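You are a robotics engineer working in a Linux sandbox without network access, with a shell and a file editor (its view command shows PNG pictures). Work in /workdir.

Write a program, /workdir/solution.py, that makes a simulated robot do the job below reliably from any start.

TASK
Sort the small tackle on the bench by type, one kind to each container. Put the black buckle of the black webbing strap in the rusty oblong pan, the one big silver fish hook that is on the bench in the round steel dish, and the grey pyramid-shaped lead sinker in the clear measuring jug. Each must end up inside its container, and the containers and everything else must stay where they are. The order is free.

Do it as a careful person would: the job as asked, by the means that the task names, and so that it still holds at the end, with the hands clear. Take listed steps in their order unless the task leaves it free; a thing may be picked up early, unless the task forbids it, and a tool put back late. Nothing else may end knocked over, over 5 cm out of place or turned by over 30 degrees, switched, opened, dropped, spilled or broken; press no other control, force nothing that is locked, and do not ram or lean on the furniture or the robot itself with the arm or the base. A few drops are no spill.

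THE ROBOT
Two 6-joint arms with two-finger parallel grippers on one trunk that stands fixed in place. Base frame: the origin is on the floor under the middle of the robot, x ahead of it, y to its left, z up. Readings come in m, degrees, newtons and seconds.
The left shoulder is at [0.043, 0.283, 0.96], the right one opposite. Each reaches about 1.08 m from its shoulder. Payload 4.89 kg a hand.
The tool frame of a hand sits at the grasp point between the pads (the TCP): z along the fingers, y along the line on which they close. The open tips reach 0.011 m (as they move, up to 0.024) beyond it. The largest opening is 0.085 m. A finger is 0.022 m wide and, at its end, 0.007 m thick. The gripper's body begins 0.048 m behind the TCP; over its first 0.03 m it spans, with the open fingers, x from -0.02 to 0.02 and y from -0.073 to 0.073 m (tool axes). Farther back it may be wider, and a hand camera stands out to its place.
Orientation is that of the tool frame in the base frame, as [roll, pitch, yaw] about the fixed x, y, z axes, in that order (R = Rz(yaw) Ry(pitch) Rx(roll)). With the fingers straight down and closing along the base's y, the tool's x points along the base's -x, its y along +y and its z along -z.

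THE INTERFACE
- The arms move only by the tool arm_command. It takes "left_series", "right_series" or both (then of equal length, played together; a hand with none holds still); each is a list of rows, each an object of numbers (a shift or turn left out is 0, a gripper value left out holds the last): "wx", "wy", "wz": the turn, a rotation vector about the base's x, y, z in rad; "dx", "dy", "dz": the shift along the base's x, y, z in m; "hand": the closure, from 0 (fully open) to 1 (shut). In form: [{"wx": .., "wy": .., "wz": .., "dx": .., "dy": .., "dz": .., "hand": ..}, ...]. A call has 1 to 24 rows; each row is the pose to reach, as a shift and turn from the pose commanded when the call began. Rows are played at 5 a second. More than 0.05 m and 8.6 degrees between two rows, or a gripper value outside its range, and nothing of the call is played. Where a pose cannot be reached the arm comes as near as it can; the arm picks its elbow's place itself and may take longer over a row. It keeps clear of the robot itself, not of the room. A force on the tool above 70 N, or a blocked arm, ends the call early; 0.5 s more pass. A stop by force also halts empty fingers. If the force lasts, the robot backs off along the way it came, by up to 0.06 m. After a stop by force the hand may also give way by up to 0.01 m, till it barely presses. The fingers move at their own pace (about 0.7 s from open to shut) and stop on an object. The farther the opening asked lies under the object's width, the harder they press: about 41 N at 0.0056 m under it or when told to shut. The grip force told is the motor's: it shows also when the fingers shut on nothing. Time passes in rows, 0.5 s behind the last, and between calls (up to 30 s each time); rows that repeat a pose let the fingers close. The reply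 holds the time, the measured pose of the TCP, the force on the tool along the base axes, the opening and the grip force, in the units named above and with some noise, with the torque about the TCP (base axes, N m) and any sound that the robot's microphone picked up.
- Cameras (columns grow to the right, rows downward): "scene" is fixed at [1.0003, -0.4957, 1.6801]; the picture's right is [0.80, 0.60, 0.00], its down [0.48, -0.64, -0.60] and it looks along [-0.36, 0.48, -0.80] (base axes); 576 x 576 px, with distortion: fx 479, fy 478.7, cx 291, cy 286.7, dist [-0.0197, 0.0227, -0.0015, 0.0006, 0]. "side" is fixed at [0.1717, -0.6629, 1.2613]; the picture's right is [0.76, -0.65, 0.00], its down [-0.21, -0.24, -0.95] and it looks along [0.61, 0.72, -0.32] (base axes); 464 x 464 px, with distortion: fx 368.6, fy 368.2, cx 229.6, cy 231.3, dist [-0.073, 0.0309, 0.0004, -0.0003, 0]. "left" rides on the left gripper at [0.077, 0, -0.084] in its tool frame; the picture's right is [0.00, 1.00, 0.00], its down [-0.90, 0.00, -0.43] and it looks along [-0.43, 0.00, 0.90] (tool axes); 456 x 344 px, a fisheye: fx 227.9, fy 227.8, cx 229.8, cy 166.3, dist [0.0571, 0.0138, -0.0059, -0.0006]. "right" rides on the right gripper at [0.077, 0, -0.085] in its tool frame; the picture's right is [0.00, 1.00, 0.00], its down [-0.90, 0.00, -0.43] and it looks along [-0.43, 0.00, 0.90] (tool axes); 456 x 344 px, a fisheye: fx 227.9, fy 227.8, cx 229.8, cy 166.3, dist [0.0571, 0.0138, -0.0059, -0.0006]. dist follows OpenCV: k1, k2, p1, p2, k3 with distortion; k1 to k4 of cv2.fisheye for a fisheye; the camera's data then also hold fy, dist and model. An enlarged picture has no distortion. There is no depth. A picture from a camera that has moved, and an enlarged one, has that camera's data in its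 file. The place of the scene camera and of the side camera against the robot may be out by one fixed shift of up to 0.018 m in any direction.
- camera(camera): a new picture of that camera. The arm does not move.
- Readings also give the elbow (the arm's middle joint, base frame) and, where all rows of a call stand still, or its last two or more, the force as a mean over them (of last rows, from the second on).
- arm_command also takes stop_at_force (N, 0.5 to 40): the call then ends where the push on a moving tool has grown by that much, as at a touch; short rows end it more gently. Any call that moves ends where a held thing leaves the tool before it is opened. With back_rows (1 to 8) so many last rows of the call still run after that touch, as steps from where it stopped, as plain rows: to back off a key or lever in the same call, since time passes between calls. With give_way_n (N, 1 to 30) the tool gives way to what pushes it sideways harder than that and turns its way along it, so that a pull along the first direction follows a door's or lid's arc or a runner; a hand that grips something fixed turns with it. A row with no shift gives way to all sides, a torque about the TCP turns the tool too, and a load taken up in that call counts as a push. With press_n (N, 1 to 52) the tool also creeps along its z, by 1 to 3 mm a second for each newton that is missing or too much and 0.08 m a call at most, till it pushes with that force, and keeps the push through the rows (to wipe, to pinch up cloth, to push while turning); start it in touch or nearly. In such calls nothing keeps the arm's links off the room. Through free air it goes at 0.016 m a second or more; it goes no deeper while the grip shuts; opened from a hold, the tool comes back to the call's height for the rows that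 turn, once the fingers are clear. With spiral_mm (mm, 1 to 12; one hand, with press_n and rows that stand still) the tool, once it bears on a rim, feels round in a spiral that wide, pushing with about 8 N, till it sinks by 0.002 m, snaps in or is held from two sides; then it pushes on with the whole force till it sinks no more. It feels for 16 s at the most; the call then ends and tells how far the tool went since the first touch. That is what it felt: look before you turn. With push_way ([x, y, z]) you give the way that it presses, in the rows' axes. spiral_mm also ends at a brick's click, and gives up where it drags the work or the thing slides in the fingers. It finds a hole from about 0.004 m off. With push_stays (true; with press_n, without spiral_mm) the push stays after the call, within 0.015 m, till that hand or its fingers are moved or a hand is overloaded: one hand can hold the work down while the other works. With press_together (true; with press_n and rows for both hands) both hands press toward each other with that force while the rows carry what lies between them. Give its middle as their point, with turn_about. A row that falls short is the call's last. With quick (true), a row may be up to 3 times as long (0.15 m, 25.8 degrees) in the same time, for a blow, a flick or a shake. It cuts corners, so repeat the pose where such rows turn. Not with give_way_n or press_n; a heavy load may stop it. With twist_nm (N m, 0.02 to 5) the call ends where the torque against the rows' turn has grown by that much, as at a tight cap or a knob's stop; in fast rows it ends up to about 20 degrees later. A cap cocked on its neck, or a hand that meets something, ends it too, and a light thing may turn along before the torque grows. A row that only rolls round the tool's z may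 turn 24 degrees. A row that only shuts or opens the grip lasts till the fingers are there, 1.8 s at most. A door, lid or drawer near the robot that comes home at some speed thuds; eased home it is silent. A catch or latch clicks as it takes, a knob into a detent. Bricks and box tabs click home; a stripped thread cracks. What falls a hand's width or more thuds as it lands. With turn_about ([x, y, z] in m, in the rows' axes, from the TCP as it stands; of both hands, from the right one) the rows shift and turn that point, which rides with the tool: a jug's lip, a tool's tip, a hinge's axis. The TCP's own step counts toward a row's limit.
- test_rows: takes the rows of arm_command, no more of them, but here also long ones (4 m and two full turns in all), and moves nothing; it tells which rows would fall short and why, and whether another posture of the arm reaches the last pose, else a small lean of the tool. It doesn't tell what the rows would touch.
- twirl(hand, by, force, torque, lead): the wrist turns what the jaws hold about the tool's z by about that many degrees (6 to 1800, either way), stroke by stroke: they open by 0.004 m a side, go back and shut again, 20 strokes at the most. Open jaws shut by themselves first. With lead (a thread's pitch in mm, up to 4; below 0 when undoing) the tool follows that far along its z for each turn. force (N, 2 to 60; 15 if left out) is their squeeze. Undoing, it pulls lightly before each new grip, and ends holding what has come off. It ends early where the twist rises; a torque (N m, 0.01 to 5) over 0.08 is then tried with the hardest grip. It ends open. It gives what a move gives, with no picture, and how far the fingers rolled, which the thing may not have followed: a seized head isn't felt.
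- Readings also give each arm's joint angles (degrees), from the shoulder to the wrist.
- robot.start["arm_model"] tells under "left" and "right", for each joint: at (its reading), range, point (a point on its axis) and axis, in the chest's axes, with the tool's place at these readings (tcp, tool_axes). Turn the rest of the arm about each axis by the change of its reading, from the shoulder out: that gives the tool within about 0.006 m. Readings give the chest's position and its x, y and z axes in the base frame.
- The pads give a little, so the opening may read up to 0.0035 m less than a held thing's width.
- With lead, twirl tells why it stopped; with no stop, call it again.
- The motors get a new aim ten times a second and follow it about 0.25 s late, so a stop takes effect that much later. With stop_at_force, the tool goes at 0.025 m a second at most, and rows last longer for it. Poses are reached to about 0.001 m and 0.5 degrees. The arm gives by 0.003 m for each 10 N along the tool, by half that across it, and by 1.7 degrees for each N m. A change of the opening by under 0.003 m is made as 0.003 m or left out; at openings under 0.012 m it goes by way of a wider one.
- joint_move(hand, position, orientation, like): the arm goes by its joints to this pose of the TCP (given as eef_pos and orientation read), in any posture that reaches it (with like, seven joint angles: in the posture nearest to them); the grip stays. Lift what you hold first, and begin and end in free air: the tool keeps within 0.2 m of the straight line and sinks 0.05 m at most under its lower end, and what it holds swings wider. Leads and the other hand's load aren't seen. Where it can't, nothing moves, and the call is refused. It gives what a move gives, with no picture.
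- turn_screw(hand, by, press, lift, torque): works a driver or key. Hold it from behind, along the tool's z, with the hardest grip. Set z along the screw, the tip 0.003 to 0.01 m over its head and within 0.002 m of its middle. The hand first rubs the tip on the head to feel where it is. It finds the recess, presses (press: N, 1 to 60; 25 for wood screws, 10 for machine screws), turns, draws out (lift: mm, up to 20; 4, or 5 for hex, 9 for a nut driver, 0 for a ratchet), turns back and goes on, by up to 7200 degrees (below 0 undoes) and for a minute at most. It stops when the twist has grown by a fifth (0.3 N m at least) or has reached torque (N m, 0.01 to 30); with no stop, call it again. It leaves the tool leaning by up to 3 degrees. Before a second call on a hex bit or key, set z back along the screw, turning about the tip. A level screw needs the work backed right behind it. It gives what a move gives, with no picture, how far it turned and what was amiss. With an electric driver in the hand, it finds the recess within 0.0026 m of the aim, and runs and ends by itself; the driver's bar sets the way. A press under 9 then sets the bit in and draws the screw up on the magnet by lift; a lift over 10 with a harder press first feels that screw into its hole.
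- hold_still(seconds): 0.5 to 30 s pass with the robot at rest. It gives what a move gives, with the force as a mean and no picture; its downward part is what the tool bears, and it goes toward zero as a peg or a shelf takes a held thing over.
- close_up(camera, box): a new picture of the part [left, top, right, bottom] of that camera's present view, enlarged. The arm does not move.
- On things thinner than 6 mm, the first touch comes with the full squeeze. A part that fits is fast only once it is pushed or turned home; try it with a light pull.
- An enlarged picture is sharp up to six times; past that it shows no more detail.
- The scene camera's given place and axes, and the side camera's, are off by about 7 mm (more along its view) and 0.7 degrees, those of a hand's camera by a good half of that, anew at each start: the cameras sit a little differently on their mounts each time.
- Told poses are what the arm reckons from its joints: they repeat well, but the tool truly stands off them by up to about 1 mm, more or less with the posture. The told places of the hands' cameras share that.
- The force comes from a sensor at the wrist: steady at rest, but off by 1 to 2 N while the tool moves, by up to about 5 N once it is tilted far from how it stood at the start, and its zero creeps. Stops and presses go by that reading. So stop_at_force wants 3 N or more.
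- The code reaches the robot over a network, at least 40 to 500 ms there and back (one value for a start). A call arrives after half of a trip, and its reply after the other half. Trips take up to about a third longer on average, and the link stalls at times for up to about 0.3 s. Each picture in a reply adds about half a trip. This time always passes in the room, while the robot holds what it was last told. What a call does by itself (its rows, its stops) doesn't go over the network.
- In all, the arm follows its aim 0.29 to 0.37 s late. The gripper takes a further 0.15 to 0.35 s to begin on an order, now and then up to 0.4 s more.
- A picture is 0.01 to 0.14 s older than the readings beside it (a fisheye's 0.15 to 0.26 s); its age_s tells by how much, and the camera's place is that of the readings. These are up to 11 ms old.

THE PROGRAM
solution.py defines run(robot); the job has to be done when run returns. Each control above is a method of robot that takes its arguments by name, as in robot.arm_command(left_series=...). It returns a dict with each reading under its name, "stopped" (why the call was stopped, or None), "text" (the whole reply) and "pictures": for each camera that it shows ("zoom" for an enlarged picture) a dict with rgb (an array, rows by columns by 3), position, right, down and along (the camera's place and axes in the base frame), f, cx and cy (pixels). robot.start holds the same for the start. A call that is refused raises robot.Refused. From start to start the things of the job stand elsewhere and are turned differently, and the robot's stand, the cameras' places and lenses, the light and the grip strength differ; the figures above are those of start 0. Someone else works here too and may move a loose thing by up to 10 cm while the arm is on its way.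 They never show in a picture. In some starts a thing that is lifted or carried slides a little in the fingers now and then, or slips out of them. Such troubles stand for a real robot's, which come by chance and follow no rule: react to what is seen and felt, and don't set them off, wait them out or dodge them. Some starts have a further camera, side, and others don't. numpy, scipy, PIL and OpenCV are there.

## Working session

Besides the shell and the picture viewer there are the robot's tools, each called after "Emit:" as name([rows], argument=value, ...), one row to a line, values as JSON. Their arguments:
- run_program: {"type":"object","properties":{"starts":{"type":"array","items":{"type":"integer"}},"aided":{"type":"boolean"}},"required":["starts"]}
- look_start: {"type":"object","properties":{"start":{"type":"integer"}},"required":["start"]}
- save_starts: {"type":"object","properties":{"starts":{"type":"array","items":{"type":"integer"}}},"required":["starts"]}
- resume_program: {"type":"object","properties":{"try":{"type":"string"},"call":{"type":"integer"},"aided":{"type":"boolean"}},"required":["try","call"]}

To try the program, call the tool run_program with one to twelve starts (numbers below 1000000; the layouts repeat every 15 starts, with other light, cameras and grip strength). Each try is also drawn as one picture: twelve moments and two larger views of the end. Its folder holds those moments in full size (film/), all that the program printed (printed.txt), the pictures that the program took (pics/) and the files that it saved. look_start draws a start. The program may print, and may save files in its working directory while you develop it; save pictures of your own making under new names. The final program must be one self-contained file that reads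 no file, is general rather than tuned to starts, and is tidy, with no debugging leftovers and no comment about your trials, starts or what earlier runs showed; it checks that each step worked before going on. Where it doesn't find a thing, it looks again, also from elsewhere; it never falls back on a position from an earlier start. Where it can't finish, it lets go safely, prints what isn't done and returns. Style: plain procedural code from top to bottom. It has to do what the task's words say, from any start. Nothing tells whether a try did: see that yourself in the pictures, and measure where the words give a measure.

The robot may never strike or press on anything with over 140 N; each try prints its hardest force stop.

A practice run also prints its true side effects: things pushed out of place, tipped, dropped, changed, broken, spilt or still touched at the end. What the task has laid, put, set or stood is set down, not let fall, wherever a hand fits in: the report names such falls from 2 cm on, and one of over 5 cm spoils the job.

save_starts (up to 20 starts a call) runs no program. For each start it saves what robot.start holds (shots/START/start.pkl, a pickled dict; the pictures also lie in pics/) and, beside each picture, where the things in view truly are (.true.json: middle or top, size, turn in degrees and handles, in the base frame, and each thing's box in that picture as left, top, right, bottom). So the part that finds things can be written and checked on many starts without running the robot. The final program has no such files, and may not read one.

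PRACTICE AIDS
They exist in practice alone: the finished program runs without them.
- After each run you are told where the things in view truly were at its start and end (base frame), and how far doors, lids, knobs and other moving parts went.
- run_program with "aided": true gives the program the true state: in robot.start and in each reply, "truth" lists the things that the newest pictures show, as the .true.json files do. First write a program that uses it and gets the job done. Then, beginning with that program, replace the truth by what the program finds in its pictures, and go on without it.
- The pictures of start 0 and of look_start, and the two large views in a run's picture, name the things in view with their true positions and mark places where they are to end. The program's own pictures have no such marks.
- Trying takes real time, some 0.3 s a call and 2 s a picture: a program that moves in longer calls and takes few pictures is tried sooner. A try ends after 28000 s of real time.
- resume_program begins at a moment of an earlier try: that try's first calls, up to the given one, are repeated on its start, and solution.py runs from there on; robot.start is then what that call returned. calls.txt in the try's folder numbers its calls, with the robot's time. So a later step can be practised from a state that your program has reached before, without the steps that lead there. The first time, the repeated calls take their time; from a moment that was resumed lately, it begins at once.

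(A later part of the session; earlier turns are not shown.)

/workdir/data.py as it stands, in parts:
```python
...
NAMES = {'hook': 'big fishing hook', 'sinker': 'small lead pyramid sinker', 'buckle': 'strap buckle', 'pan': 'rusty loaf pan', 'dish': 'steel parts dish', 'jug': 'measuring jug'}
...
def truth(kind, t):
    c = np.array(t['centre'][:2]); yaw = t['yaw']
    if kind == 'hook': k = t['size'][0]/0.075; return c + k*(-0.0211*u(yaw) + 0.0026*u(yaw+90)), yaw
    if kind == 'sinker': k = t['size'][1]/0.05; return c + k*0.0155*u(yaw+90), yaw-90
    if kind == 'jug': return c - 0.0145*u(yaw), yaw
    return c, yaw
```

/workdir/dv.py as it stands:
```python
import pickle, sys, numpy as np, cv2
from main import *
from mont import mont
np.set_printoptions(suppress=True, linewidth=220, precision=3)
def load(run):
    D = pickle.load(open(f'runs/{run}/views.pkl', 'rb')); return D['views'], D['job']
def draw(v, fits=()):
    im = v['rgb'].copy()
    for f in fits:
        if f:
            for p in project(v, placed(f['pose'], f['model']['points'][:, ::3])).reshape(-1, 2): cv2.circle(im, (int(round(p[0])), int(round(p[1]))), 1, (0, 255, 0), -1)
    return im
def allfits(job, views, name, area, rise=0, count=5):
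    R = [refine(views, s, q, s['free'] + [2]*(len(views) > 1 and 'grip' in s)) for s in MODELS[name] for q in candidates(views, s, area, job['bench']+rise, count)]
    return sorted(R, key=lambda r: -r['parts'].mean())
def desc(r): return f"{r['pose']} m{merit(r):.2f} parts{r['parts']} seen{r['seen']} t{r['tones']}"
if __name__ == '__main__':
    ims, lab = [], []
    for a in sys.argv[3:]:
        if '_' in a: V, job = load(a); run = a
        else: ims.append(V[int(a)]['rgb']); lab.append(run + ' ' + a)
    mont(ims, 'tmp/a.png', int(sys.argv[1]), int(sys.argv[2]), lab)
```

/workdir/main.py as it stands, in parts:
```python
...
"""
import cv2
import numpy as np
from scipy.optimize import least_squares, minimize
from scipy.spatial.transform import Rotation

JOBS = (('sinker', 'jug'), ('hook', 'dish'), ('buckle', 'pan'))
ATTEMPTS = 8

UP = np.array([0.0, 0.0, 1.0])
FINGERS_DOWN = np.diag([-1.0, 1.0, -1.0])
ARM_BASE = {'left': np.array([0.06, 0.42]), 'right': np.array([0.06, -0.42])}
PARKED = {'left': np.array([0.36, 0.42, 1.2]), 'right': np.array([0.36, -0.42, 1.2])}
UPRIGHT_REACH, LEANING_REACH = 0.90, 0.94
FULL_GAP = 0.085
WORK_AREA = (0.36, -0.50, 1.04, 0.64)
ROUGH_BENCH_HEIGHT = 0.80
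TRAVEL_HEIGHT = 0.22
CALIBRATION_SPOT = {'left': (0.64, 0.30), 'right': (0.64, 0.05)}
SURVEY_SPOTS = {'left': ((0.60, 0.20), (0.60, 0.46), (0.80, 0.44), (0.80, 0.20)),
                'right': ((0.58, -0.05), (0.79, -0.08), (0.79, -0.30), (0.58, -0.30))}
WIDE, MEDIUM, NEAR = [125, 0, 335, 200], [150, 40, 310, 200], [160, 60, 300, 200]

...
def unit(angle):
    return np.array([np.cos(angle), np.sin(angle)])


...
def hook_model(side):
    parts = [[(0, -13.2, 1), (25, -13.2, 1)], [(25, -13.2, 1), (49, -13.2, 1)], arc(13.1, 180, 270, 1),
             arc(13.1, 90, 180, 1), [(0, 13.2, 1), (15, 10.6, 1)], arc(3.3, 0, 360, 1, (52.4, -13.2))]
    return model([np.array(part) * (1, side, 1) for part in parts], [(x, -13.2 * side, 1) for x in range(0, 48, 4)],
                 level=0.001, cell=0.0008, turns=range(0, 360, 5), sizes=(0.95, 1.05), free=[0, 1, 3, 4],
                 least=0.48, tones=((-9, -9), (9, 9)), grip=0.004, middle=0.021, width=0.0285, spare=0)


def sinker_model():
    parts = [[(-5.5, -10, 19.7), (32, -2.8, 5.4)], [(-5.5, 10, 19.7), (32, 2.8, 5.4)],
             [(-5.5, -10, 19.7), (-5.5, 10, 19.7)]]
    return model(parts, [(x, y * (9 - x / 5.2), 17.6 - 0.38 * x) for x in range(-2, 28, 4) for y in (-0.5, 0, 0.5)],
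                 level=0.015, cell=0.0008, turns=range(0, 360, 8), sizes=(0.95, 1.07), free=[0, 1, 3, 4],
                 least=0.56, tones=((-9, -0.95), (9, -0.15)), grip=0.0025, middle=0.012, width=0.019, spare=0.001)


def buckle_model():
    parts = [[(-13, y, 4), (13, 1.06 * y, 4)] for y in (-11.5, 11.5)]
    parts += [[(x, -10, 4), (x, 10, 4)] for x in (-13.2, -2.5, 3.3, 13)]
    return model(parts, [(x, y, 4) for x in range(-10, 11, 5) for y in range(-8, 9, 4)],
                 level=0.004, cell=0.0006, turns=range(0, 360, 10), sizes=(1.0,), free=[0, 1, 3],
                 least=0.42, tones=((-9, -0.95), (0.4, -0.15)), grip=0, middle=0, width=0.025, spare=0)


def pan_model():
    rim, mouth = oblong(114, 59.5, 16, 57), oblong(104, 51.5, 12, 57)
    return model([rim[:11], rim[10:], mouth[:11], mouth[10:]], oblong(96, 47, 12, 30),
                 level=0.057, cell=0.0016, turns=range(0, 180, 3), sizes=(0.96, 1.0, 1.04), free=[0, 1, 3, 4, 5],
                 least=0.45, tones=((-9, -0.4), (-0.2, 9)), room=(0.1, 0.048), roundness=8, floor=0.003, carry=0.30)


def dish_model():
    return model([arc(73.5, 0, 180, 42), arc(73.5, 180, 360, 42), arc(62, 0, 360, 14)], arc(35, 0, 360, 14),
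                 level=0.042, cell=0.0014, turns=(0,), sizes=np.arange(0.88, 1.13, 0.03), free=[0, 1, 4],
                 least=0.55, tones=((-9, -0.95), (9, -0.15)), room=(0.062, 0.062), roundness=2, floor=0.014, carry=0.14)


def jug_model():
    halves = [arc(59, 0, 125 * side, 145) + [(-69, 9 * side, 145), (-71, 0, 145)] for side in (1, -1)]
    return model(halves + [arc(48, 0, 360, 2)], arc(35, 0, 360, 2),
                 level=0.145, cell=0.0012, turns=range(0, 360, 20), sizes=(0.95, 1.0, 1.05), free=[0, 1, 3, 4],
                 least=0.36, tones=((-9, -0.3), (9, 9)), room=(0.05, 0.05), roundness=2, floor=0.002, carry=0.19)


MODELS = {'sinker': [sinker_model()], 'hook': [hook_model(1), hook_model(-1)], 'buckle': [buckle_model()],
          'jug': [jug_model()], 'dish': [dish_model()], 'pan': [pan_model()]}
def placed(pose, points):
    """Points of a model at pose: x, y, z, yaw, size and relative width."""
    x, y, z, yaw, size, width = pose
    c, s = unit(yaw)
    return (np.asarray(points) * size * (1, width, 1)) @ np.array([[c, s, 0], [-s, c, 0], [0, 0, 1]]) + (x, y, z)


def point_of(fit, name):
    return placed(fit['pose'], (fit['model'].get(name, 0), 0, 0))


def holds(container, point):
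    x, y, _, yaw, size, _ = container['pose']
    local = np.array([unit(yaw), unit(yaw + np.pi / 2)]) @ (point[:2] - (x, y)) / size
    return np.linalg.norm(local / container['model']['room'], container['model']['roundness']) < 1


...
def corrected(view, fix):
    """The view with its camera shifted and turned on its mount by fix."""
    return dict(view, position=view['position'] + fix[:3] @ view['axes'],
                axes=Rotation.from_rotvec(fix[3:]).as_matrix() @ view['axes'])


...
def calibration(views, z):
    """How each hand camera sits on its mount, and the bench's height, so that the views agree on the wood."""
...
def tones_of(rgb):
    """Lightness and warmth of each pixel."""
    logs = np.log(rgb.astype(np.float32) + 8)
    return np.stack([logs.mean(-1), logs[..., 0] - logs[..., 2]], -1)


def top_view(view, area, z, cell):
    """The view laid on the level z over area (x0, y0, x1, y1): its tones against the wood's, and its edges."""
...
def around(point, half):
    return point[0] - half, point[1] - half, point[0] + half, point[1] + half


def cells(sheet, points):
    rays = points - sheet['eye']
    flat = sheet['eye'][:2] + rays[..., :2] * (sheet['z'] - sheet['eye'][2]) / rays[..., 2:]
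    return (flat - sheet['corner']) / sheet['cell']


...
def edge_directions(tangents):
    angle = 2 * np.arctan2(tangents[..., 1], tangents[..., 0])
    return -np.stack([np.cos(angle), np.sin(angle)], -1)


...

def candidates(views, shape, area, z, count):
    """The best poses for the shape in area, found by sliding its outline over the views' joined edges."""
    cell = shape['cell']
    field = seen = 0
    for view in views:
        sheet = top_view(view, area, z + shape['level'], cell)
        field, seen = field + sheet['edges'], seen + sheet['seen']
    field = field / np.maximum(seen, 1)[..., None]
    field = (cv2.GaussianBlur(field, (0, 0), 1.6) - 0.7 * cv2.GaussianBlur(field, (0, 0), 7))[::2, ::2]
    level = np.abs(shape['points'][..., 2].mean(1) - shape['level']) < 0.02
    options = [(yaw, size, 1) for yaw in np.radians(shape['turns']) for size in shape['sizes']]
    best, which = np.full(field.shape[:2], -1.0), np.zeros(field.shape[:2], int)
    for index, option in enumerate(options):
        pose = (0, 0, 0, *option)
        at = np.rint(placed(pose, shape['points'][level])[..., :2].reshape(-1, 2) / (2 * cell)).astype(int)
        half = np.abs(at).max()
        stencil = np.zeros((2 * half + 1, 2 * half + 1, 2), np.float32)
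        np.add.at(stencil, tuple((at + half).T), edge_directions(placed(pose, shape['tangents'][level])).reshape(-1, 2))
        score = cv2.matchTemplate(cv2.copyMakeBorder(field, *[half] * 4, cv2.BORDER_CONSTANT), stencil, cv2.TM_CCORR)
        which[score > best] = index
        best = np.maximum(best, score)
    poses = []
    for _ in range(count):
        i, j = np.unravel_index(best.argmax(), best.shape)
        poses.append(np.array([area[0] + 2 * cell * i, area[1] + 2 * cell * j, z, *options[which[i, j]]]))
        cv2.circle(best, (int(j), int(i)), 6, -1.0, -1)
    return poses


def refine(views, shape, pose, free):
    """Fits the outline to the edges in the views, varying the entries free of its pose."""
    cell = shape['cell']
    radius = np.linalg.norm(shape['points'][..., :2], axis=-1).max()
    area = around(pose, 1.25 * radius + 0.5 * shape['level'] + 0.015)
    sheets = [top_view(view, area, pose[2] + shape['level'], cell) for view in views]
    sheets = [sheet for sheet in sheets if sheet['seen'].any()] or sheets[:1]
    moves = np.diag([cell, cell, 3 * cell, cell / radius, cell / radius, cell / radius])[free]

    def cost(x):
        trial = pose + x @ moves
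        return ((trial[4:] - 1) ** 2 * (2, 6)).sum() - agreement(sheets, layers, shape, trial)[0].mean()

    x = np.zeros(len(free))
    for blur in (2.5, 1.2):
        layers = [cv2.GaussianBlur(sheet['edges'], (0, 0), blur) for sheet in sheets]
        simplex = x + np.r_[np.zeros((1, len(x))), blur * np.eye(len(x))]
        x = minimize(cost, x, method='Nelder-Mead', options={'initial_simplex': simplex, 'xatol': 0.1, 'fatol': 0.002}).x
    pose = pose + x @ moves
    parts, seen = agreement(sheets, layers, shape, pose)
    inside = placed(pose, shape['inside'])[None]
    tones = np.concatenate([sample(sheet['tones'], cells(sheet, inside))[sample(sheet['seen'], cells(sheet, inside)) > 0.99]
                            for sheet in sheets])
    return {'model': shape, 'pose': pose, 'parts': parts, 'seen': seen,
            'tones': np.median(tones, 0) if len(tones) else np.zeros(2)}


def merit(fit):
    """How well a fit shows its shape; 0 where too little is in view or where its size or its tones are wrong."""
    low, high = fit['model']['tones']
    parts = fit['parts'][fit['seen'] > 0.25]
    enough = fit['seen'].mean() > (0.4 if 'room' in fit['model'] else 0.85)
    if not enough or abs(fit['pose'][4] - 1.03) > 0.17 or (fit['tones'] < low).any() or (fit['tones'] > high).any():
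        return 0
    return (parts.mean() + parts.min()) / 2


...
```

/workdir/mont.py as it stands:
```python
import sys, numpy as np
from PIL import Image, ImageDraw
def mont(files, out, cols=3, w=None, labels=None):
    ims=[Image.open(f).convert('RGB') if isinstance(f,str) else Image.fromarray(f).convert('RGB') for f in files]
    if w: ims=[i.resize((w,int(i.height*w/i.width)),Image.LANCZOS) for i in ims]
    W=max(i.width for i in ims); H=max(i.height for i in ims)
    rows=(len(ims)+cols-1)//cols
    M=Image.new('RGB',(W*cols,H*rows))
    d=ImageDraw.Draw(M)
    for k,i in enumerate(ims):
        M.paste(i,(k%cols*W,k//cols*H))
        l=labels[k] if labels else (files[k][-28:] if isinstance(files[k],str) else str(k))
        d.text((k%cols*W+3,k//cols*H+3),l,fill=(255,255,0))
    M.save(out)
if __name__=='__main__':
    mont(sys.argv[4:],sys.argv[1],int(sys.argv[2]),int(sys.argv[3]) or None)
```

```bash
cd /workdir && python - <<'EOF'
s = open('main.py').read()
head = s[:s.index('def merit(fit):')]
def rep(a, b):
    global head
    assert head.count(a) == 1, a
    head = head.replace(a, b)
rep("import cv2\n", "from itertools import product\n\nimport cv2\n")
rep("from scipy.spatial.transform", "from scipy.spatial import cKDTree\nfrom scipy.spatial.transform")
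rep("ATTEMPTS = 8", "CONTAINERS = [container for _, container in JOBS]\nATTEMPTS = 14")
rep("UPRIGHT_REACH, LEANING_REACH = 0.90, 0.94", "UPRIGHT_REACH = 0.90")
rep("[160, 60, 300, 200]", "[160, 0, 300, 140]")
rep("grip=0.004, middle=0.021, width=0.0285, spare=0)", "middle=0.021, hang=0, spare=0, tilts=(0,),\n                 grips=((4, 0, 0, 30), (21, -6.6 * side, 90, 70), (28, -13.2 * side, 0, 2)))")
rep("grip=0.0025, middle=0.012, width=0.019, spare=0.001)", "middle=0.012, hang=0, spare=0.001, tilts=(0, -17, 17, -32, 32),\n                 grips=((2.5, 0, 0, 19), (19, 0, 90, 49)))")
rep("grip=0, middle=0, width=0.025, spare=0)", "middle=0, hang=0.2, spare=0, tilts=(0,),\n                 grips=((0, 0, 0, 25), (0, 0, 90, 27)))")
rep("floor=0.003, carry=0.30", "floor=0.003, release=0.03, reach=0.94")
rep("floor=0.014, carry=0.14", "floor=0.014, release=0.037, reach=0.94")
rep("floor=0.002, carry=0.19", "floor=0.002, release=0.109, reach=0.86")
rep('''def point_of(fit, name):
    return placed(fit['pose'], (fit['model'].get(name, 0), 0, 0))
''', '''def middle_of(fit):
    return placed(fit['pose'], (fit['model'].get('middle', 0), 0, 0))


def outline_of(fit):
    return placed(fit['pose'], fit['model']['points'].reshape(-1, 3))
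''')
a, b = head.index('def candidates('), head.index('def refine(')
head = head[:a] + '''def radius_of(shape):
    return np.linalg.norm(shape['points'][..., :2], axis=-1).max()


def candidates(views, shape, area, z, count):
    """The best poses for the shape in area, found by sliding its outline over the views' joined edges."""
    cell = shape['cell']
    half = int(radius_of(shape) * max(shape['sizes']) / (2 * cell)) + 1
    padded = np.array(area) + 2 * cell * half * np.array([-1, -1, 1, 1])
    field = seen = 0
    for view in views:
        sheet = top_view(view, padded, z + shape['level'], cell)
        field, seen = field + sheet['edges'], seen + sheet['seen']
    field = field / np.maximum(seen, 1)[..., None]
    field = (cv2.GaussianBlur(field, (0, 0), 1.6) - 0.7 * cv2.GaussianBlur(field, (0, 0), 7))[::2, ::2]
    level = np.abs(shape['points'][..., 2].mean(1) - shape['level']) < 0.02
    options = [(yaw, size, 1) for yaw in np.radians(shape['turns']) for size in shape['sizes']]
    best, which = -np.inf, 0
    for index, option in enumerate(options):
        pose = (0, 0, 0, *option)
        at = np.rint(placed(pose, shape['points'][level])[..., :2].reshape(-1, 2) / (2 * cell)).astype(int)
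        stencil = np.zeros((2 * half + 1, 2 * half + 1, 2), np.float32)
        np.add.at(stencil, tuple((at + half).T), edge_directions(placed(pose, shape['tangents'][level])).reshape(-1, 2))
        score = cv2.matchTemplate(field, stencil, cv2.TM_CCORR)
        best, which = np.maximum(best, score), np.where(score > best, index, which)
    poses = []
    for _ in range(count):
        i, j = np.unravel_index(best.argmax(), best.shape)
        poses.append(np.array([area[0] + 2 * cell * i, area[1] + 2 * cell * j, z, *options[which[i, j]]]))
        cv2.circle(best, (int(j), int(i)), 6, float(best.min()), -1)
    return poses


''' + head[b:]
rep('''    cell = shape['cell']
    radius = np.linalg.norm(shape['points'][..., :2], axis=-1).max()
''', '''    cell, radius = shape['cell'], radius_of(shape)
''')
rep("np.diag([cell, cell, 3 * cell,", "np.diag([cell, cell, 0,")
open('head.txt', 'w').write(head)
EOF
cat > tail.txt <<'EOF'
def merit(fit):
    """How well a fit shows its shape; 0 where too little is in view or where its size or its tones are wrong."""
    low, high = fit['model']['tones']
    parts = fit['parts'][fit['seen'] > 0.25]
    enough = fit['seen'].mean() > (0.85 if 'grips' in fit['model'] else 0.3)
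    if not enough or abs(fit['pose'][4] - 1.03) > 0.17 or (fit['tones'] < low).any() or (fit['tones'] > high).any():
        return 0
    return (parts.mean() + parts.min()) / 2


def keep_best(job, name, fits):
    """Notes the best of the fits as the named thing's place. False where none is convincing."""
    fits = [fit for fit in fits if merit(fit) > fit['model']['least']]
    if fits:
        job['found'][name] = max(fits, key=merit)
    return bool(fits)


def find(job, views, name, area):
    """Looks for the named thing in area: on the bench and, if it is small, also on top of something."""
    count = 16 if area == WORK_AREA else 8
    for z in job['bench'] + np.array([0] if name in CONTAINERS else [0, 0.06]):
        fits = [refine(views, shape, pose, shape['free'])
                for shape in MODELS[name] for pose in candidates(views, shape, area, z, count)]
        if keep_best(job, name, fits):
            return True
    return False


def still_there(job, view, name):
    fit = job['found'][name]
    return keep_best(job, name, [refine([view], fit['model'], fit['pose'], [0, 1])])


def map_clutter(job, views):
    """Points on all that is neither bare wood nor a container. Big things count as tall, the floor and small ones as flat."""
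    votes = 0
    for view in views:
        sheet = top_view(view, WORK_AREA, job['bench'], 0.005)
        vote = np.where(sheet['tones'][..., 1] < -0.28, 1.0, -1.0)
        for fit in [job['found'][name] for name in CONTAINERS if name in job['found']]:
            hull = cv2.convexHull(np.int32(cells(sheet, outline_of(fit))[:, ::-1].copy()))
            cv2.fillConvexPoly(vote, hull, -1)
        votes = votes + vote * sheet['seen']
    _, labels = cv2.connectedComponents(cv2.morphologyEx(np.uint8(votes > 0), cv2.MORPH_OPEN, np.ones((11, 11))))
    tall = (labels > 0) & ~np.isin(labels, labels[:14])
    i, j = np.nonzero(votes >= 0)
    return np.c_[WORK_AREA[0] + 0.005 * i, WORK_AREA[1] + 0.005 * j, job['bench'] + TALL * tall[i, j]]


def obstacles(job, but=None):
    outlines = [outline_of(job['found'][name]) for name in CONTAINERS if name in job['found'] and name != but]
    return np.concatenate([job['clutter']] + outlines)


# Moving

def pose_of(job, hand):
    turn = Rotation.from_euler('xyz', job['now'][hand + '_orientation'], degrees=True).as_matrix()
    return np.array(job['now'][hand + '_eef_pos']), turn


def gap_of(job, hand):
    return job['now'][hand + '_finger_gap']


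def yaw_of(turn):
    return np.arctan2(-turn[0, 1], turn[1, 1])


def wrapped(angle, period):
    return (angle + period / 2) % period - period / 2


def reach(hand, point):
    return np.linalg.norm(point[..., :2] - ARM_BASE[hand], axis=-1)


def nearer_hand(point):
    return min(ARM_BASE, key=lambda hand: reach(hand, point))


def heading(hand, point):
    """The direction of the arm's plane with the tool at the point."""
    x, y = point[:2] - ARM_BASE[hand]
    return np.arctan2(y, x) + np.arcsin(0.134 / reach(hand, point)) * np.sign(ARM_BASE[hand][1])


def fingertips(gap):
    """How far the fingertips stand out beyond the TCP at this opening."""
    return np.sqrt(0.057 ** 2 - (gap / 2 - 0.0055) ** 2) - 0.0324


def pointing_down(hand, point, yaw, least_lean=0):
    """The tool's orientation at yaw, leaning outwards no more than the arm needs to reach the point."""
    leans = np.radians(np.arange(45, least_lean - 1, -1))
    wrist_out = np.sqrt(reach(hand, point) ** 2 - 0.134 ** 2) - 0.242 * np.sin(leans) - 0.1 * np.cos(leans)
    wrist_up = point[2] - 0.96 + 0.242 * np.cos(leans) - 0.1 * np.sin(leans)
    lean = leans[np.hypot(wrist_out, wrist_up) < 0.795].min(initial=leans[0])
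    turn = Rotation.from_rotvec([*(lean * unit(heading(hand, point) - np.pi / 2)), 0]) * Rotation.from_rotvec(yaw * UP)
    return turn.as_matrix() @ FINGERS_DOWN


def crowding(points, tcp, turn, gap):
    """By how much the points come nearer than is comfortable to the gripper and its camera at this pose."""
    x, y, z = ((points - tcp) @ turn).T
    wide = np.interp(-z, (-0.024, 0.01, 0.028, 0.068), (gap / 2 + 0.007, gap / 2 + 0.014, gap / 2 + 0.032, 0.068))
    thick = np.interp(-z, (0, 0.03, 0.07, 0.08), (0.011, 0.02, 0.02, 0.045))
    gripper = np.max([abs(y) - wide, abs(x) - thick, z - 0.024], axis=0)
    camera = np.linalg.norm([x - 0.08, y, np.maximum(z + 0.1, 0)], axis=0) - 0.03
    return 0.01 - np.minimum(gripper, camera).min(initial=0.01)


def standing_near(job, point):
    """The points of obstacles that stand up from the bench within the gripper's span of the point."""
    points = obstacles(job)
    return points[(points[:, 2] > job['bench'] + 0.02) & (np.linalg.norm(points[:, :2] - point[:2], axis=1) < 0.2)]


def move(job, hand, target, turn, step=0.045, **guard):
    """Moves the tool in a straight line. False where a touch, a block or a loss stopped it."""
    start, facing = pose_of(job, hand)
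    if abs(yaw_of(turn) - yaw_of(facing)) > 2.4:
        halfway = (start + target) / 2
        between = pointing_down(hand, halfway, (yaw_of(turn) + yaw_of(facing)) / 2)
        return move(job, hand, halfway, between, step, **guard) and move(job, hand, target, turn, step, **guard)
    whole = np.r_[target - start, Rotation.from_matrix(turn @ facing.T).as_rotvec()]
    count = 1 + int(max(np.linalg.norm(whole[:3]) / step, np.linalg.norm(whole[3:]) / 0.145))
    shares, done = np.r_[(np.arange(count) + 0.5) / count, 1, 1], 0
    for first in range(0, len(shares), 24):
        batch = shares[first:first + 24]
        rows = [dict(zip(('dx', 'dy', 'dz', 'wx', 'wy', 'wz'), (whole * (share - done)).tolist())) for share in batch]
        job['now'] = job['robot'].arm_command(**{hand + '_series': rows}, **guard)
        if job['now']['stopped']:
            return False
        done = batch[-1]
    return True


def move_over(job, hand, spot, z, yaw, step=0.035, **guard):
    target = np.r_[spot[:2], z]
    return move(job, hand, target, pointing_down(hand, target, yaw), step, **guard)


def advance(job, hand, by, step, **guard):
    """Moves the tool along its fingers."""
    start, turn = pose_of(job, hand)
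    return move(job, hand, start + by * turn[:, 2], turn, step, **guard)


def rise(job, hand, z):
    start, turn = pose_of(job, hand)
    return start[2] > z - 0.005 or move_over(job, hand, start, z, yaw_of(turn))


def set_gap(job, hand, gap):
    job['now'] = job['robot'].arm_command(**{hand + '_series': [{'hand': float(np.clip(1 - gap / FULL_GAP, 0, 1))}]})


def park(job, hand):
    if np.linalg.norm(pose_of(job, hand)[0] - PARKED[hand]) > 0.01:
        rise(job, hand, job['bench'] + TRAVEL_HEIGHT)
        move(job, hand, PARKED[hand], FINGERS_DOWN)


def travel(job, hand, target, turn):
    """Takes the empty hand to the target above everything on the bench, with the other hand out of the way."""
    park(job, 'left' if hand == 'right' else 'right')
    rise(job, hand, min(target[2], job['bench'] + TRAVEL_HEIGHT))
    return move(job, hand, target, turn)


# Looking

def snapshot(job, hand, box):
    picture = job['robot'].close_up(camera=hand, box=box)['pictures']['zoom']
    tcp, turn = pose_of(job, hand)
    return {'hand': hand, 'rgb': picture['rgb'], 'f': picture['f'], 'centre': np.array([picture['cx'], picture['cy']]),
            'position': np.array(picture['position']), 'axes': np.array([picture[k] for k in ('right', 'down', 'along')]),
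            'fingertips': tcp + turn @ (0.012, 0, 0.026)}


def adjusted(job, view):
    wood = np.float32([np.median(tones_of(view['rgb'])[..., 0]), job['warmth'][view['hand']]])
    return dict(corrected(view, job['fix'][view['hand']]), wood=wood)


def look(job, hand, box):
    return adjusted(job, snapshot(job, hand, box))


def view_pose(hand, point, distance, yaw):
    """The tool's pose from which its camera looks straight down at the point."""
    turn = pointing_down(hand, point + (distance - 0.085) * UP, yaw)
    return point - turn @ (0.07, 0, distance - 0.085), turn


def sweep(job, hand):
    """Pictures of this hand's side of the bench, each time from somewhat different places."""
    aside = 0.03 * min(job['surveys'], 1) * unit(2.4 * job['surveys'])
    views = []
    for spot in SURVEY_SPOTS[hand]:
        target = np.r_[spot + aside, job['bench'] + 0.34]
        travel(job, hand, target, pointing_down(hand, target, 0, 10 * (spot[0] > 0.7)))
        views.append(snapshot(job, hand, WIDE))
    return views


def first_survey(job):
    """Calibrates the cameras on the bench and looks for everything. False where the bench can't be made out."""
    close, wide = [], []
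    for hand in ARM_BASE:
        for yaw, height in ((-1.2, 0.18), (0, 0.30), (1.2, 0.18)):
            target = np.r_[CALIBRATION_SPOT[hand], job['bench'] + height]
            travel(job, hand, target, pointing_down(hand, target, yaw))
            close.append(snapshot(job, hand, MEDIUM))
        job['warmth'][hand] = np.median([tones_of(view['rgb'])[..., 1] for view in close[-3:]])
        wide += sweep(job, hand)
    job['surveys'] += 1
    result = calibration(close + wide, job['bench'])
    if result is None:
        return False
    job['fix'], job['bench'] = result
    views = [adjusted(job, view) for view in wide]
    for name in MODELS:
        find(job, views, name, WORK_AREA)
    job['clutter'] = map_clutter(job, views)
    return True


def look_at(job, name, distance, yaw, box, half):
    """Looks for the thing from above its last known place."""
    point = np.r_[middle_of(job['found'][name])[:2], job['bench']]
    hand = nearer_hand(point)
    travel(job, hand, *view_pose(hand, point, distance, yaw))
    return find(job, [look(job, hand, box)], name, around(point, half))


def look_again(job, name):
    """Looks for the thing where it was last, then round about from two sides."""
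    if name not in job['found']:
        return False
    return (name not in CONTAINERS and look_at(job, name, 0.29, 0, NEAR, 0.04)
            or look_at(job, name, 0.42, 0, WIDE, 0.13) or look_at(job, name, 0.38, 1.2, WIDE, 0.13))


def locate(job, name):
    """Looks for the thing near its last place, then all over the bench. True where it has been seen close up."""
    if look_again(job, name):
        return True
    views = [adjusted(job, view) for hand in ARM_BASE for view in sweep(job, hand)]
    job['surveys'] += 1
    return find(job, views, name, WORK_AREA) and look_again(job, name)


# Handling

def holding(job, hand):
    return gap_of(job, hand) > 0.0004 and job['now'][hand + '_gripper_force'] > 5


def choose_grasp(job, hand, fit):
    """The plainest way to take the thing that keeps clear of its neighbours and hasn't been in vain before."""
    near = standing_near(job, fit['pose'])
    options = []
    for rank, (x, y, across, width) in enumerate(fit['model']['grips']):
        spot = placed(fit['pose'], (x / 1000, y / 1000, 0))
        width = width / 1000 * fit['pose'][4]
        for askew, flip, tilt in product((0, -22, 22), (0, 180), fit['model']['tilts']):
            yaw = wrapped(wrapped(fit['pose'][3] + np.radians(across + askew), np.pi) + np.radians(flip), 2 * np.pi)
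            if max(abs(yaw), abs(yaw - heading(hand, spot))) > 2.8:
                continue
            turn = pointing_down(hand, spot + 0.025 * UP, yaw) @ Rotation.from_euler('y', tilt, degrees=True).as_matrix()
            opening = min(width + 0.02 + abs(askew) / 2000, FULL_GAP)
            tcp = spot - (fingertips(opening) + 0.011 * np.tan(np.radians(abs(tilt)))) * turn[:, 2]
            grasp = {'tcp': tcp, 'turn': turn, 'width': width, 'opening': opening}
            in_vain = sum(np.linalg.norm(tcp - old['tcp']) < 0.008 and np.linalg.norm(turn - old['turn']) < 0.25
                          for old in job['in vain'])
            cost = rank + (abs(askew) + abs(tilt)) / 25 + flip / 600 + 200 * crowding(near, tcp, turn, opening) + 3 * in_vain
            options.append((cost, grasp))
    return min(options, key=lambda option: option[0])[1]


def take(job, hand, grasp, spare):
    """Feels for the surface with open fingers and shuts them. True where they hold something of the grasp's width."""
    tcp, turn, width, opening = (grasp[key] for key in ('tcp', 'turn', 'width', 'opening'))
    along = turn[:, 2]
    above = tcp - along * (tcp[2] - job['bench'] - 0.19) / along[2]
    set_gap(job, hand, opening)
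    travel(job, hand, above, pointing_down(hand, above, yaw_of(turn)))
    if (move(job, hand, tcp - 0.13 * along, turn)
            and move(job, hand, tcp - 0.016 * along, turn, 0.005, stop_at_force=4)):
        advance(job, hand, 0.032, 0.002, stop_at_force=4)
    if not job['now']['stopped'] or np.linalg.norm(pose_of(job, hand)[0] - tcp) > 0.017:
        return False
    advance(job, hand, fingertips(opening) - fingertips(width) - spare, 0.02)
    set_gap(job, hand, 0)
    return holding(job, hand) and abs(gap_of(job, hand) - width) < 0.009


def pick(job, hand, thing):
    """Looks at the thing from close by and lifts it. Gives where its middle is in the tool's frame, or None."""
    point = middle_of(job['found'][thing])
    travel(job, hand, *view_pose(hand, point, 0.28, wrapped(job['found'][thing]['pose'][3], np.pi)))
    if not find(job, [look(job, hand, NEAR)], thing, around(point, 0.04)):
        return None
    fit = job['found'][thing]
    grasp = choose_grasp(job, hand, fit)
    if not take(job, hand, grasp, fit['model']['spare']):
        job['in vain'].append(grasp)
        set_gap(job, hand, grasp['opening'])
        return None
    tcp, turn = pose_of(job, hand)
    return (middle_of(fit) - tcp) @ turn if advance(job, hand, -0.03, 0.012) else None


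def table_points(hands):
    """A grid over the part of the work area that all these hands reach with ease."""
    grid = np.mgrid[WORK_AREA[0]:WORK_AREA[2]:0.02, WORK_AREA[1]:WORK_AREA[3]:0.02].reshape(2, -1).T
    return grid[np.all([reach(hand, grid) < UPRIGHT_REACH - 0.05 for hand in hands], axis=0)]


def route(job, hand, start, end, goal):
    """The point to pass between start and end that keeps a load most over bare wood."""
    tree = cKDTree(obstacles(job, but=goal)[:, :2])
    passes = np.r_[[(start + end) / 2], table_points([hand])]
    cost = 0
    for point in (start, end):
        free = tree.query(np.linspace(point, passes, 20), distance_upper_bound=0.06)[0]
        cost = cost + np.linalg.norm(passes - point, axis=1) * (1.0 + 6 * np.clip(1 - free / 0.06, 0, 1).mean(0))
    return passes[np.argmin(cost - 0.02 * (np.arange(len(passes)) == 0))]


def carry(job, hand, spot, yaw, hang, goal=None):
    """Carries the load to above the spot, no higher than the things on the way ask for. True where it is still held."""
    start, turn = pose_of(job, hand)
    via = route(job, hand, start[:2], spot[:2], goal)
    points = obstacles(job)
    way = cKDTree(np.r_[np.linspace(start[:2], via, 30), np.linspace(via, spot[:2], 30)])
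    beside = way.query(points[:, :2])[0]
    z = max((points[:, 2] - np.interp(beside, (0.085, 0.13, 0.14), (0, 0.06, 1))).max() + 0.038, job['bench'] + 0.07)
    straight = np.allclose(via, (start[:2] + spot[:2]) / 2)
    return (rise(job, hand, z) and (straight or move_over(job, hand, via, z + hang / 2, (yaw + yaw_of(turn)) / 2))
            and move_over(job, hand, spot, z + hang, yaw) and holding(job, hand))


def lower(job, hand, spot, surface, yaw):
    """Lowers the load until it bears on something. True where that was near the surface expected."""
    if pose_of(job, hand)[0][2] > surface + 0.12 and not move_over(job, hand, spot, surface + 0.11, yaw):
        return False
    if move_over(job, hand, spot, surface + 0.05, yaw, 0.005, stop_at_force=4):
        move_over(job, hand, spot, surface + 0.005, yaw, 0.003, stop_at_force=3)
    return pose_of(job, hand)[0][2] < surface + 0.048


def set_down(job, hand, hang):
    """Lays the load on the barest patch of the bench that both hands reach."""
    spots = table_points(ARM_BASE)
    spot = spots[cKDTree(obstacles(job)[:, :2]).query(spots)[0].argmax()]
    if carry(job, hand, spot, 0, hang):
        lower(job, hand, spot, job['bench'], 0)


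def release_pose(job, hand, container, load):
    """Where the TCP lets go in the container, and the yaw at which the gripper has most room there."""
    fit = job['found'][container]
    near, now = standing_near(job, fit['pose']), yaw_of(pose_of(job, hand)[1])
    options = []
    for yaw in np.radians(np.arange(-95, 96, 5)):
        tcp = fit['pose'][:3] + fit['model']['release'] * UP
        turn = pointing_down(hand, tcp, yaw)
        if container != 'jug':
            tcp[:2] -= (turn @ load)[:2]
        options.append((crowding(near, tcp, turn, gap_of(job, hand) + 0.03) + 0.002 * abs(yaw - now), tcp, yaw))
    return min(options, key=lambda option: option[0])[1:]


def place(job, hand, container, load, hang):
    """Carries the load into the container. False where it is lost or the container isn't found or can't be entered."""
    for _ in range(3):
        tcp, yaw = release_pose(job, hand, container, load)
        if not carry(job, hand, tcp, yaw, hang, container):
            return False
        if still_there(job, look(job, hand, WIDE), container):
            break
        if not (rise(job, hand, job['bench'] + 0.3) and move(job, hand, *view_pose(hand, tcp, 0.42, yaw), 0.035)
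                and find(job, [look(job, hand, WIDE)], container, around(tcp, 0.14))):
            return False
    else:
        return False
    tcp, yaw = release_pose(job, hand, container, load)
    if container == 'jug':
        return (move_over(job, hand, tcp, job['bench'] + 0.178, yaw)
                and move_over(job, hand, tcp, tcp[2], yaw, 0.004, stop_at_force=3))
    return lower(job, hand, tcp, job['bench'] + job['found'][container]['model']['floor'], yaw)


def transfer(job, thing, container):
    """Takes the thing into its container, or to where the other hand can take over."""
    fit, goal = job['found'][thing], job['found'][container]
    spot, hang = middle_of(fit), fit['model']['hang']
    hand = min(ARM_BASE, key=lambda hand: max(reach(hand, goal['pose']), reach(hand, spot) + 0.04)
               + max(reach(hand, spot), UPRIGHT_REACH) * 100)
    load = pick(job, hand, thing)
    if load is not None:
        if hand != nearer_hand(goal['pose']) and reach(hand, goal['pose']) > goal['model']['reach']:
            set_down(job, hand, hang)
        elif not place(job, hand, container, load, hang) and holding(job, hand):
            set_down(job, hand, hang)
            locate_after = True
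        tcp = pose_of(job, hand)[0]
        job['found'][thing] = dict(fit, pose=np.r_[fit['pose'][:2] + (tcp + pose_of(job, hand)[1] @ load - spot)[:2], fit['pose'][2:]])
    set_gap(job, hand, gap_of(job, hand) + 0.01)
    if pose_of(job, hand)[0][2] < job['bench'] + 0.14:
        advance(job, hand, -0.07, 0.02)


def put_away(job, thing, container):
    """Brings the thing into its container. True once it lies there."""
    misses = 0
    for _ in range(ATTEMPTS):
        if not locate(job, container) and not locate(job, container):
            return False
        seen = locate(job, thing)
        if thing in job['found'] and holds(job['found'][container], middle_of(job['found'][thing])):
            return True
        if seen:
            transfer(job, thing, container)
        else:
            misses += 1
            if misses == 3:
                return False
    return False


def run(robot):
    job = {'robot': robot, 'now': robot.start, 'bench': ROUGH_BENCH_HEIGHT, 'warmth': {}, 'found': {}, 'surveys': 0,
           'in vain': []}
    done = {}
    if first_survey(job) or first_survey(job):
        for _ in range(2):
            for thing, container in JOBS:
                done[thing] = put_away(job, thing, container)
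    for hand in ARM_BASE:
        park(job, hand)
    for thing, container in JOBS:
        print(f'The {thing} is in the {container}.' if done.get(thing) else f'Not done: the {thing} is not seen in the {container}.')
EOF
sed -i 's/^TRAVEL_HEIGHT = 0.22/TRAVEL_HEIGHT = 0.22\nTALL = 0.11/' head.txt
cat head.txt tail.txt > main.py && rm head.txt tail.txt
python - <<'EOF'
from dv import *
import data, t_all
ims=[]; lab=[]
for p in data.RUNS:
    D = t_all.views(p)
    job = {'bench': D['z'], 'found': {}}
    warm = {h: np.median([tones_of(v['rgb'])[...,1] for v in D['views'] if v['tag']=='cal' and v['hand']==h]) for h in ('left','right')}
    S = [dict(v, wood=np.float32([np.median(tones_of(v['rgb'])[...,0]), warm[v['hand']]])) for v in D['views'] if v['tag']=='survey']
    line = p[9:]
    for n in CONTAINERS:
        find(job, S, n, WORK_AREA)
        f = job['found'].get(n)
        line += f" {n} " + (f"{merit(f):.2f} e{np.linalg.norm(f['pose'][:2]-data.truth(n, D['T0'][data.NAMES[n]])[0])*1000:.0f}" if f else 'NONE')
    print(line)
    job['clutter'] = map_clutter(job, S)
    sheets = [top_view(v, WORK_AREA, D['z'], 0.005) for v in S]
    im = np.full(sheets[0]['seen'].shape+(3,), (150,110,60), np.uint8)
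    for q in obstacles(job):
        i, j = np.rint((q[:2]-WORK_AREA[:2])/0.005).astype(int)
        if 0<=i<im.shape[0] and 0<=j<im.shape[1]: im[i,j] = (255,0,0) if abs(q[2]-D['z']-TALL)<1e-6 else (60,60,60) if abs(q[2]-D['z'])<1e-6 else (0,255,0)
    st = data.truth('sinker', D['T0'][data.NAMES['sinker']])[0]; en = job['found']['jug']['pose'][:2]
    via = route(job, 'right', st, en, 'jug')
    im = cv2.resize(im, None, fx=2, fy=2, interpolation=cv2.INTER_NEAREST)
    cv2.polylines(im, [np.int32((np.array([st, via, en])-WORK_AREA[:2])/0.0025)[:, ::-1].copy()], False, (255,255,255))
    ims.append(im); lab.append(p[9:])
mont(ims, 'tmp/a.png', 4, None, lab)
EOF
```

```text
start0 jug 0.61 e1 dish 0.83 e1 pan 0.68 e1
start1 jug 0.55 e2 dish 0.83 e1 pan 0.79 e385
start2 jug 0.65 e1 dish 0.82 e1 pan 0.69 e1
start3 jug 0.49 e1 dish 0.80 e1 pan 0.66 e1
start10 jug 0.72 e0 dish 0.82 e1 pan 0.63 e2
start11 jug 0.60 e1 dish 0.80 e2 pan 0.67 e3
start12 jug 0.50 e2 dish 0.81 e1 pan 0.67 e1
start13 jug 0.46 e1 dish 0.82 e1 pan 0.68 e1
start14 jug 0.50 e1 dish 0.82 e1 pan 0.66 e1
start18 jug 0.51 e1 dish 0.80 e2 pan 0.68 e1
start4 jug 0.62 e2 dish 0.81 e1 pan 0.59 e4
start5 jug 0.72 e1 dish 0.82 e0 pan 0.62 e2
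start6 jug 0.67 e2 dish 0.84 e1 pan 0.62 e2
start7 jug 0.53 e2 dish 0.79 e2 pan 0.69 e5
start8 jug 0.53 e0 dish 0.82 e1 pan 0.71 e1
start9 jug 0.62 e1 dish 0.81 e0 pan 0.66 e13
```

View /workdir/tmp/a.png

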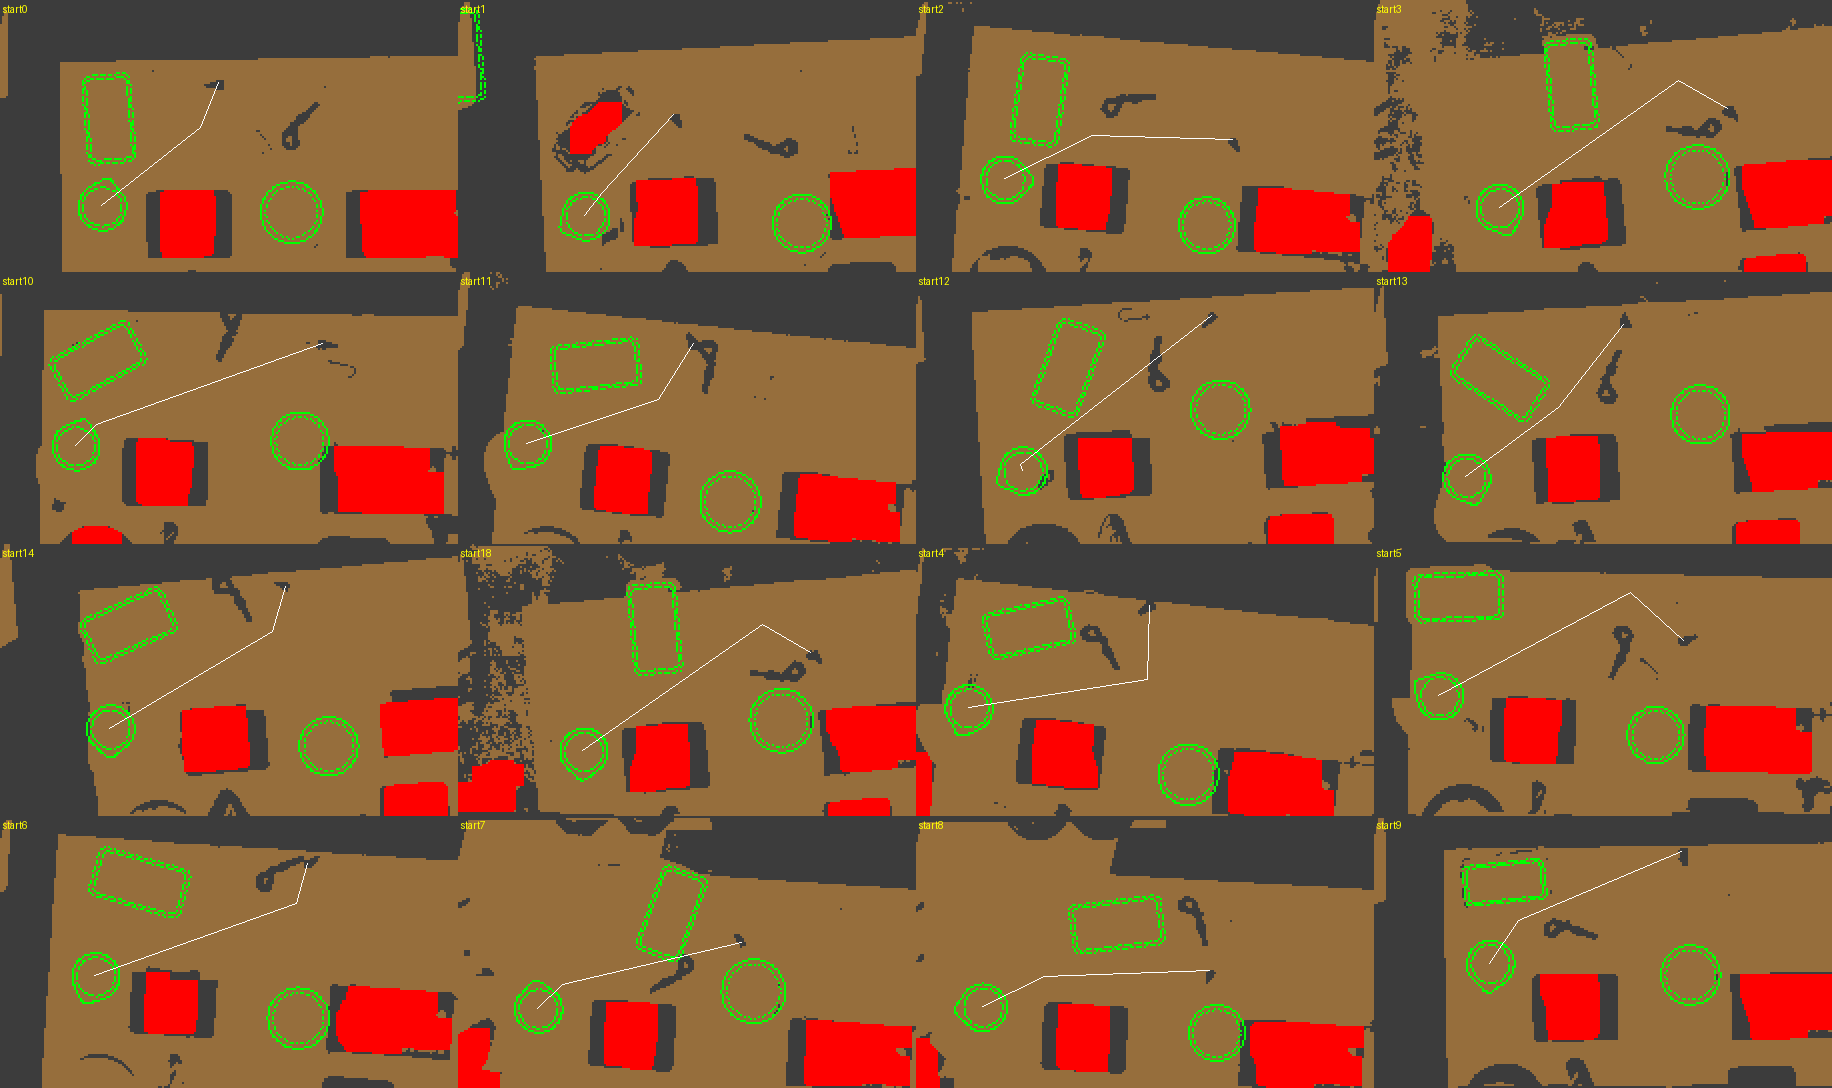

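```bash
cd /workdir && cat > t_sv.py <<'EOF'
from dv import *
import data, t_all
def prep(p):
    D = t_all.views(p)
    job = {'bench': D['z'], 'found': {}}
    warm = {h: np.percentile([tones_of(v['rgb'])[...,1] for v in D['views'] if v['tag']=='cal' and v['hand']==h], 75) for h in ('left','right')}
    V = [dict(v, wood=np.float32([np.median(tones_of(v['rgb'])[...,0]), warm[v['hand']]])) for v in D['views']]
    return D, job, V, warm
if __name__ == '__main__':
  for p in data.RUNS:
    D, job, V, warm = prep(p)
    S = [v for v in V if v['tag'] == 'survey']
    t = D['T0'][data.NAMES['pan']]; xy = np.array(t['centre'][:2])
    R = allfits(job, S, 'pan', around(xy, 0.04), count=8)
    R.sort(key=lambda r: -merit(r))
    print(p[9:], np.round(list(warm.values()), 2), t['size'], *[f"| e{np.round((r['pose'][:2]-xy)*1000)} {r['pose'][4:]} m{merit(r):.2f}" for r in R[:3]])
EOF
python t_sv.py
```

```text
start0 [0.55 0.63] [0.222, 0.108, 0.059] | e[0. 1.] [0.97 1.03] m0.68 | e[-0.  1.] [0.97 1.03] m0.68 | e[0. 1.] [0.97 1.03] m0.68
start1 [0.57 0.6 ] [0.224, 0.111, 0.057] | e[0. 1.] [0.98 1.05] m0.66 | e[0. 1.] [0.98 1.05] m0.66 | e[0. 1.] [0.98 1.05] m0.66
start2 [0.41 0.44] [0.223, 0.11, 0.059] | e[-1.  0.] [0.98 1.04] m0.69 | e[-1.  0.] [0.98 1.04] m0.69 | e[-1.  0.] [0.98 1.04] m0.69
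start3 [0.61 0.57] [0.227, 0.109, 0.056] | e[-0.  1.] [0.99 1.01] m0.66 | e[-0.  1.] [0.99 1.01] m0.66 | e[-0.  1.] [0.99 1.01] m0.66
start10 [0.64 0.73] [0.224, 0.117, 0.058] | e[3. 0.] [0.98 1.03] m0.63 | e[3. 0.] [0.98 1.03] m0.63 | e[3. 0.] [0.98 1.03] m0.63
start11 [0.52 0.56] [0.223, 0.116, 0.057] | e[ 2. -1.] [0.97 1.03] m0.67 | e[ 2. -1.] [0.97 1.02] m0.67 | e[ 2. -1.] [0.97 1.02] m0.67
start12 [0.6  0.77] [0.232, 0.112, 0.058] | e[-1.  1.] [1.   1.03] m0.67 | e[-1.  1.] [1.   1.03] m0.67 | e[-1.  1.] [1.01 1.03] m0.67
start13 [0.54 0.56] [0.232, 0.113, 0.057] | e[1. 0.] [1.01 1.03] m0.68 | e[1. 0.] [1.01 1.03] m0.68 | e[1. 0.] [1.01 1.03] m0.68
start14 [0.4  0.51] [0.226, 0.111, 0.056] | e[-0.  1.] [0.98 1.04] m0.66 | e[-0.  1.] [0.98 1.04] m0.66 | e[-0.  1.] [0.98 1.04] m0.66
start18 [0.47 0.36] [0.227, 0.109, 0.056] | e[-1.  0.] [0.99 1.02] m0.68 | e[-1.  0.] [0.99 1.02] m0.68 | e[-1.  0.] [0.99 1.02] m0.67
start4 [0.38 0.53] [0.221, 0.114, 0.056] | e[ 4. -1.] [0.96 1.02] m0.59 | e[ 4. -1.] [0.96 1.02] m0.59 | e[ 4. -1.] [0.96 1.02] m0.59
start5 [0.61 0.66] [0.225, 0.108, 0.057] | e[-2.  1.] [0.97 1.03] m0.62 | e[-2.  1.] [0.97 1.03] m0.62 | e[-2.  1.] [0.97 1.03] m0.62
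start6 [0.23 0.42] [0.238, 0.113, 0.059] | e[ 1. -1.] [1.03 1.02] m0.62 | e[ 1. -1.] [1.03 1.02] m0.62 | e[ 1. -1.] [1.04 1.02] m0.62
start7 [0.47 0.38] [0.235, 0.112, 0.059] | e[5. 0.] [0.98 1.  ] m0.69 | e[5. 0.] [0.98 1.  ] m0.69 | e[5. 0.] [0.98 1.  ] m0.69
start8 [0.46 0.39] [0.232, 0.112, 0.059] | e[-1. -1.] [1.01 1.02] m0.71 | e[-1. -1.] [1.01 1.02] m0.71 | e[-1. -1.] [1.01 1.02] m0.71
start9 [0.5  0.61] [0.236, 0.109, 0.055] | e[13. -3.] [0.89 0.94] m0.66 | e[1. 0.] [1.02 0.99] m0.64 | e[1. 0.] [1.02 0.99] m0.64
```

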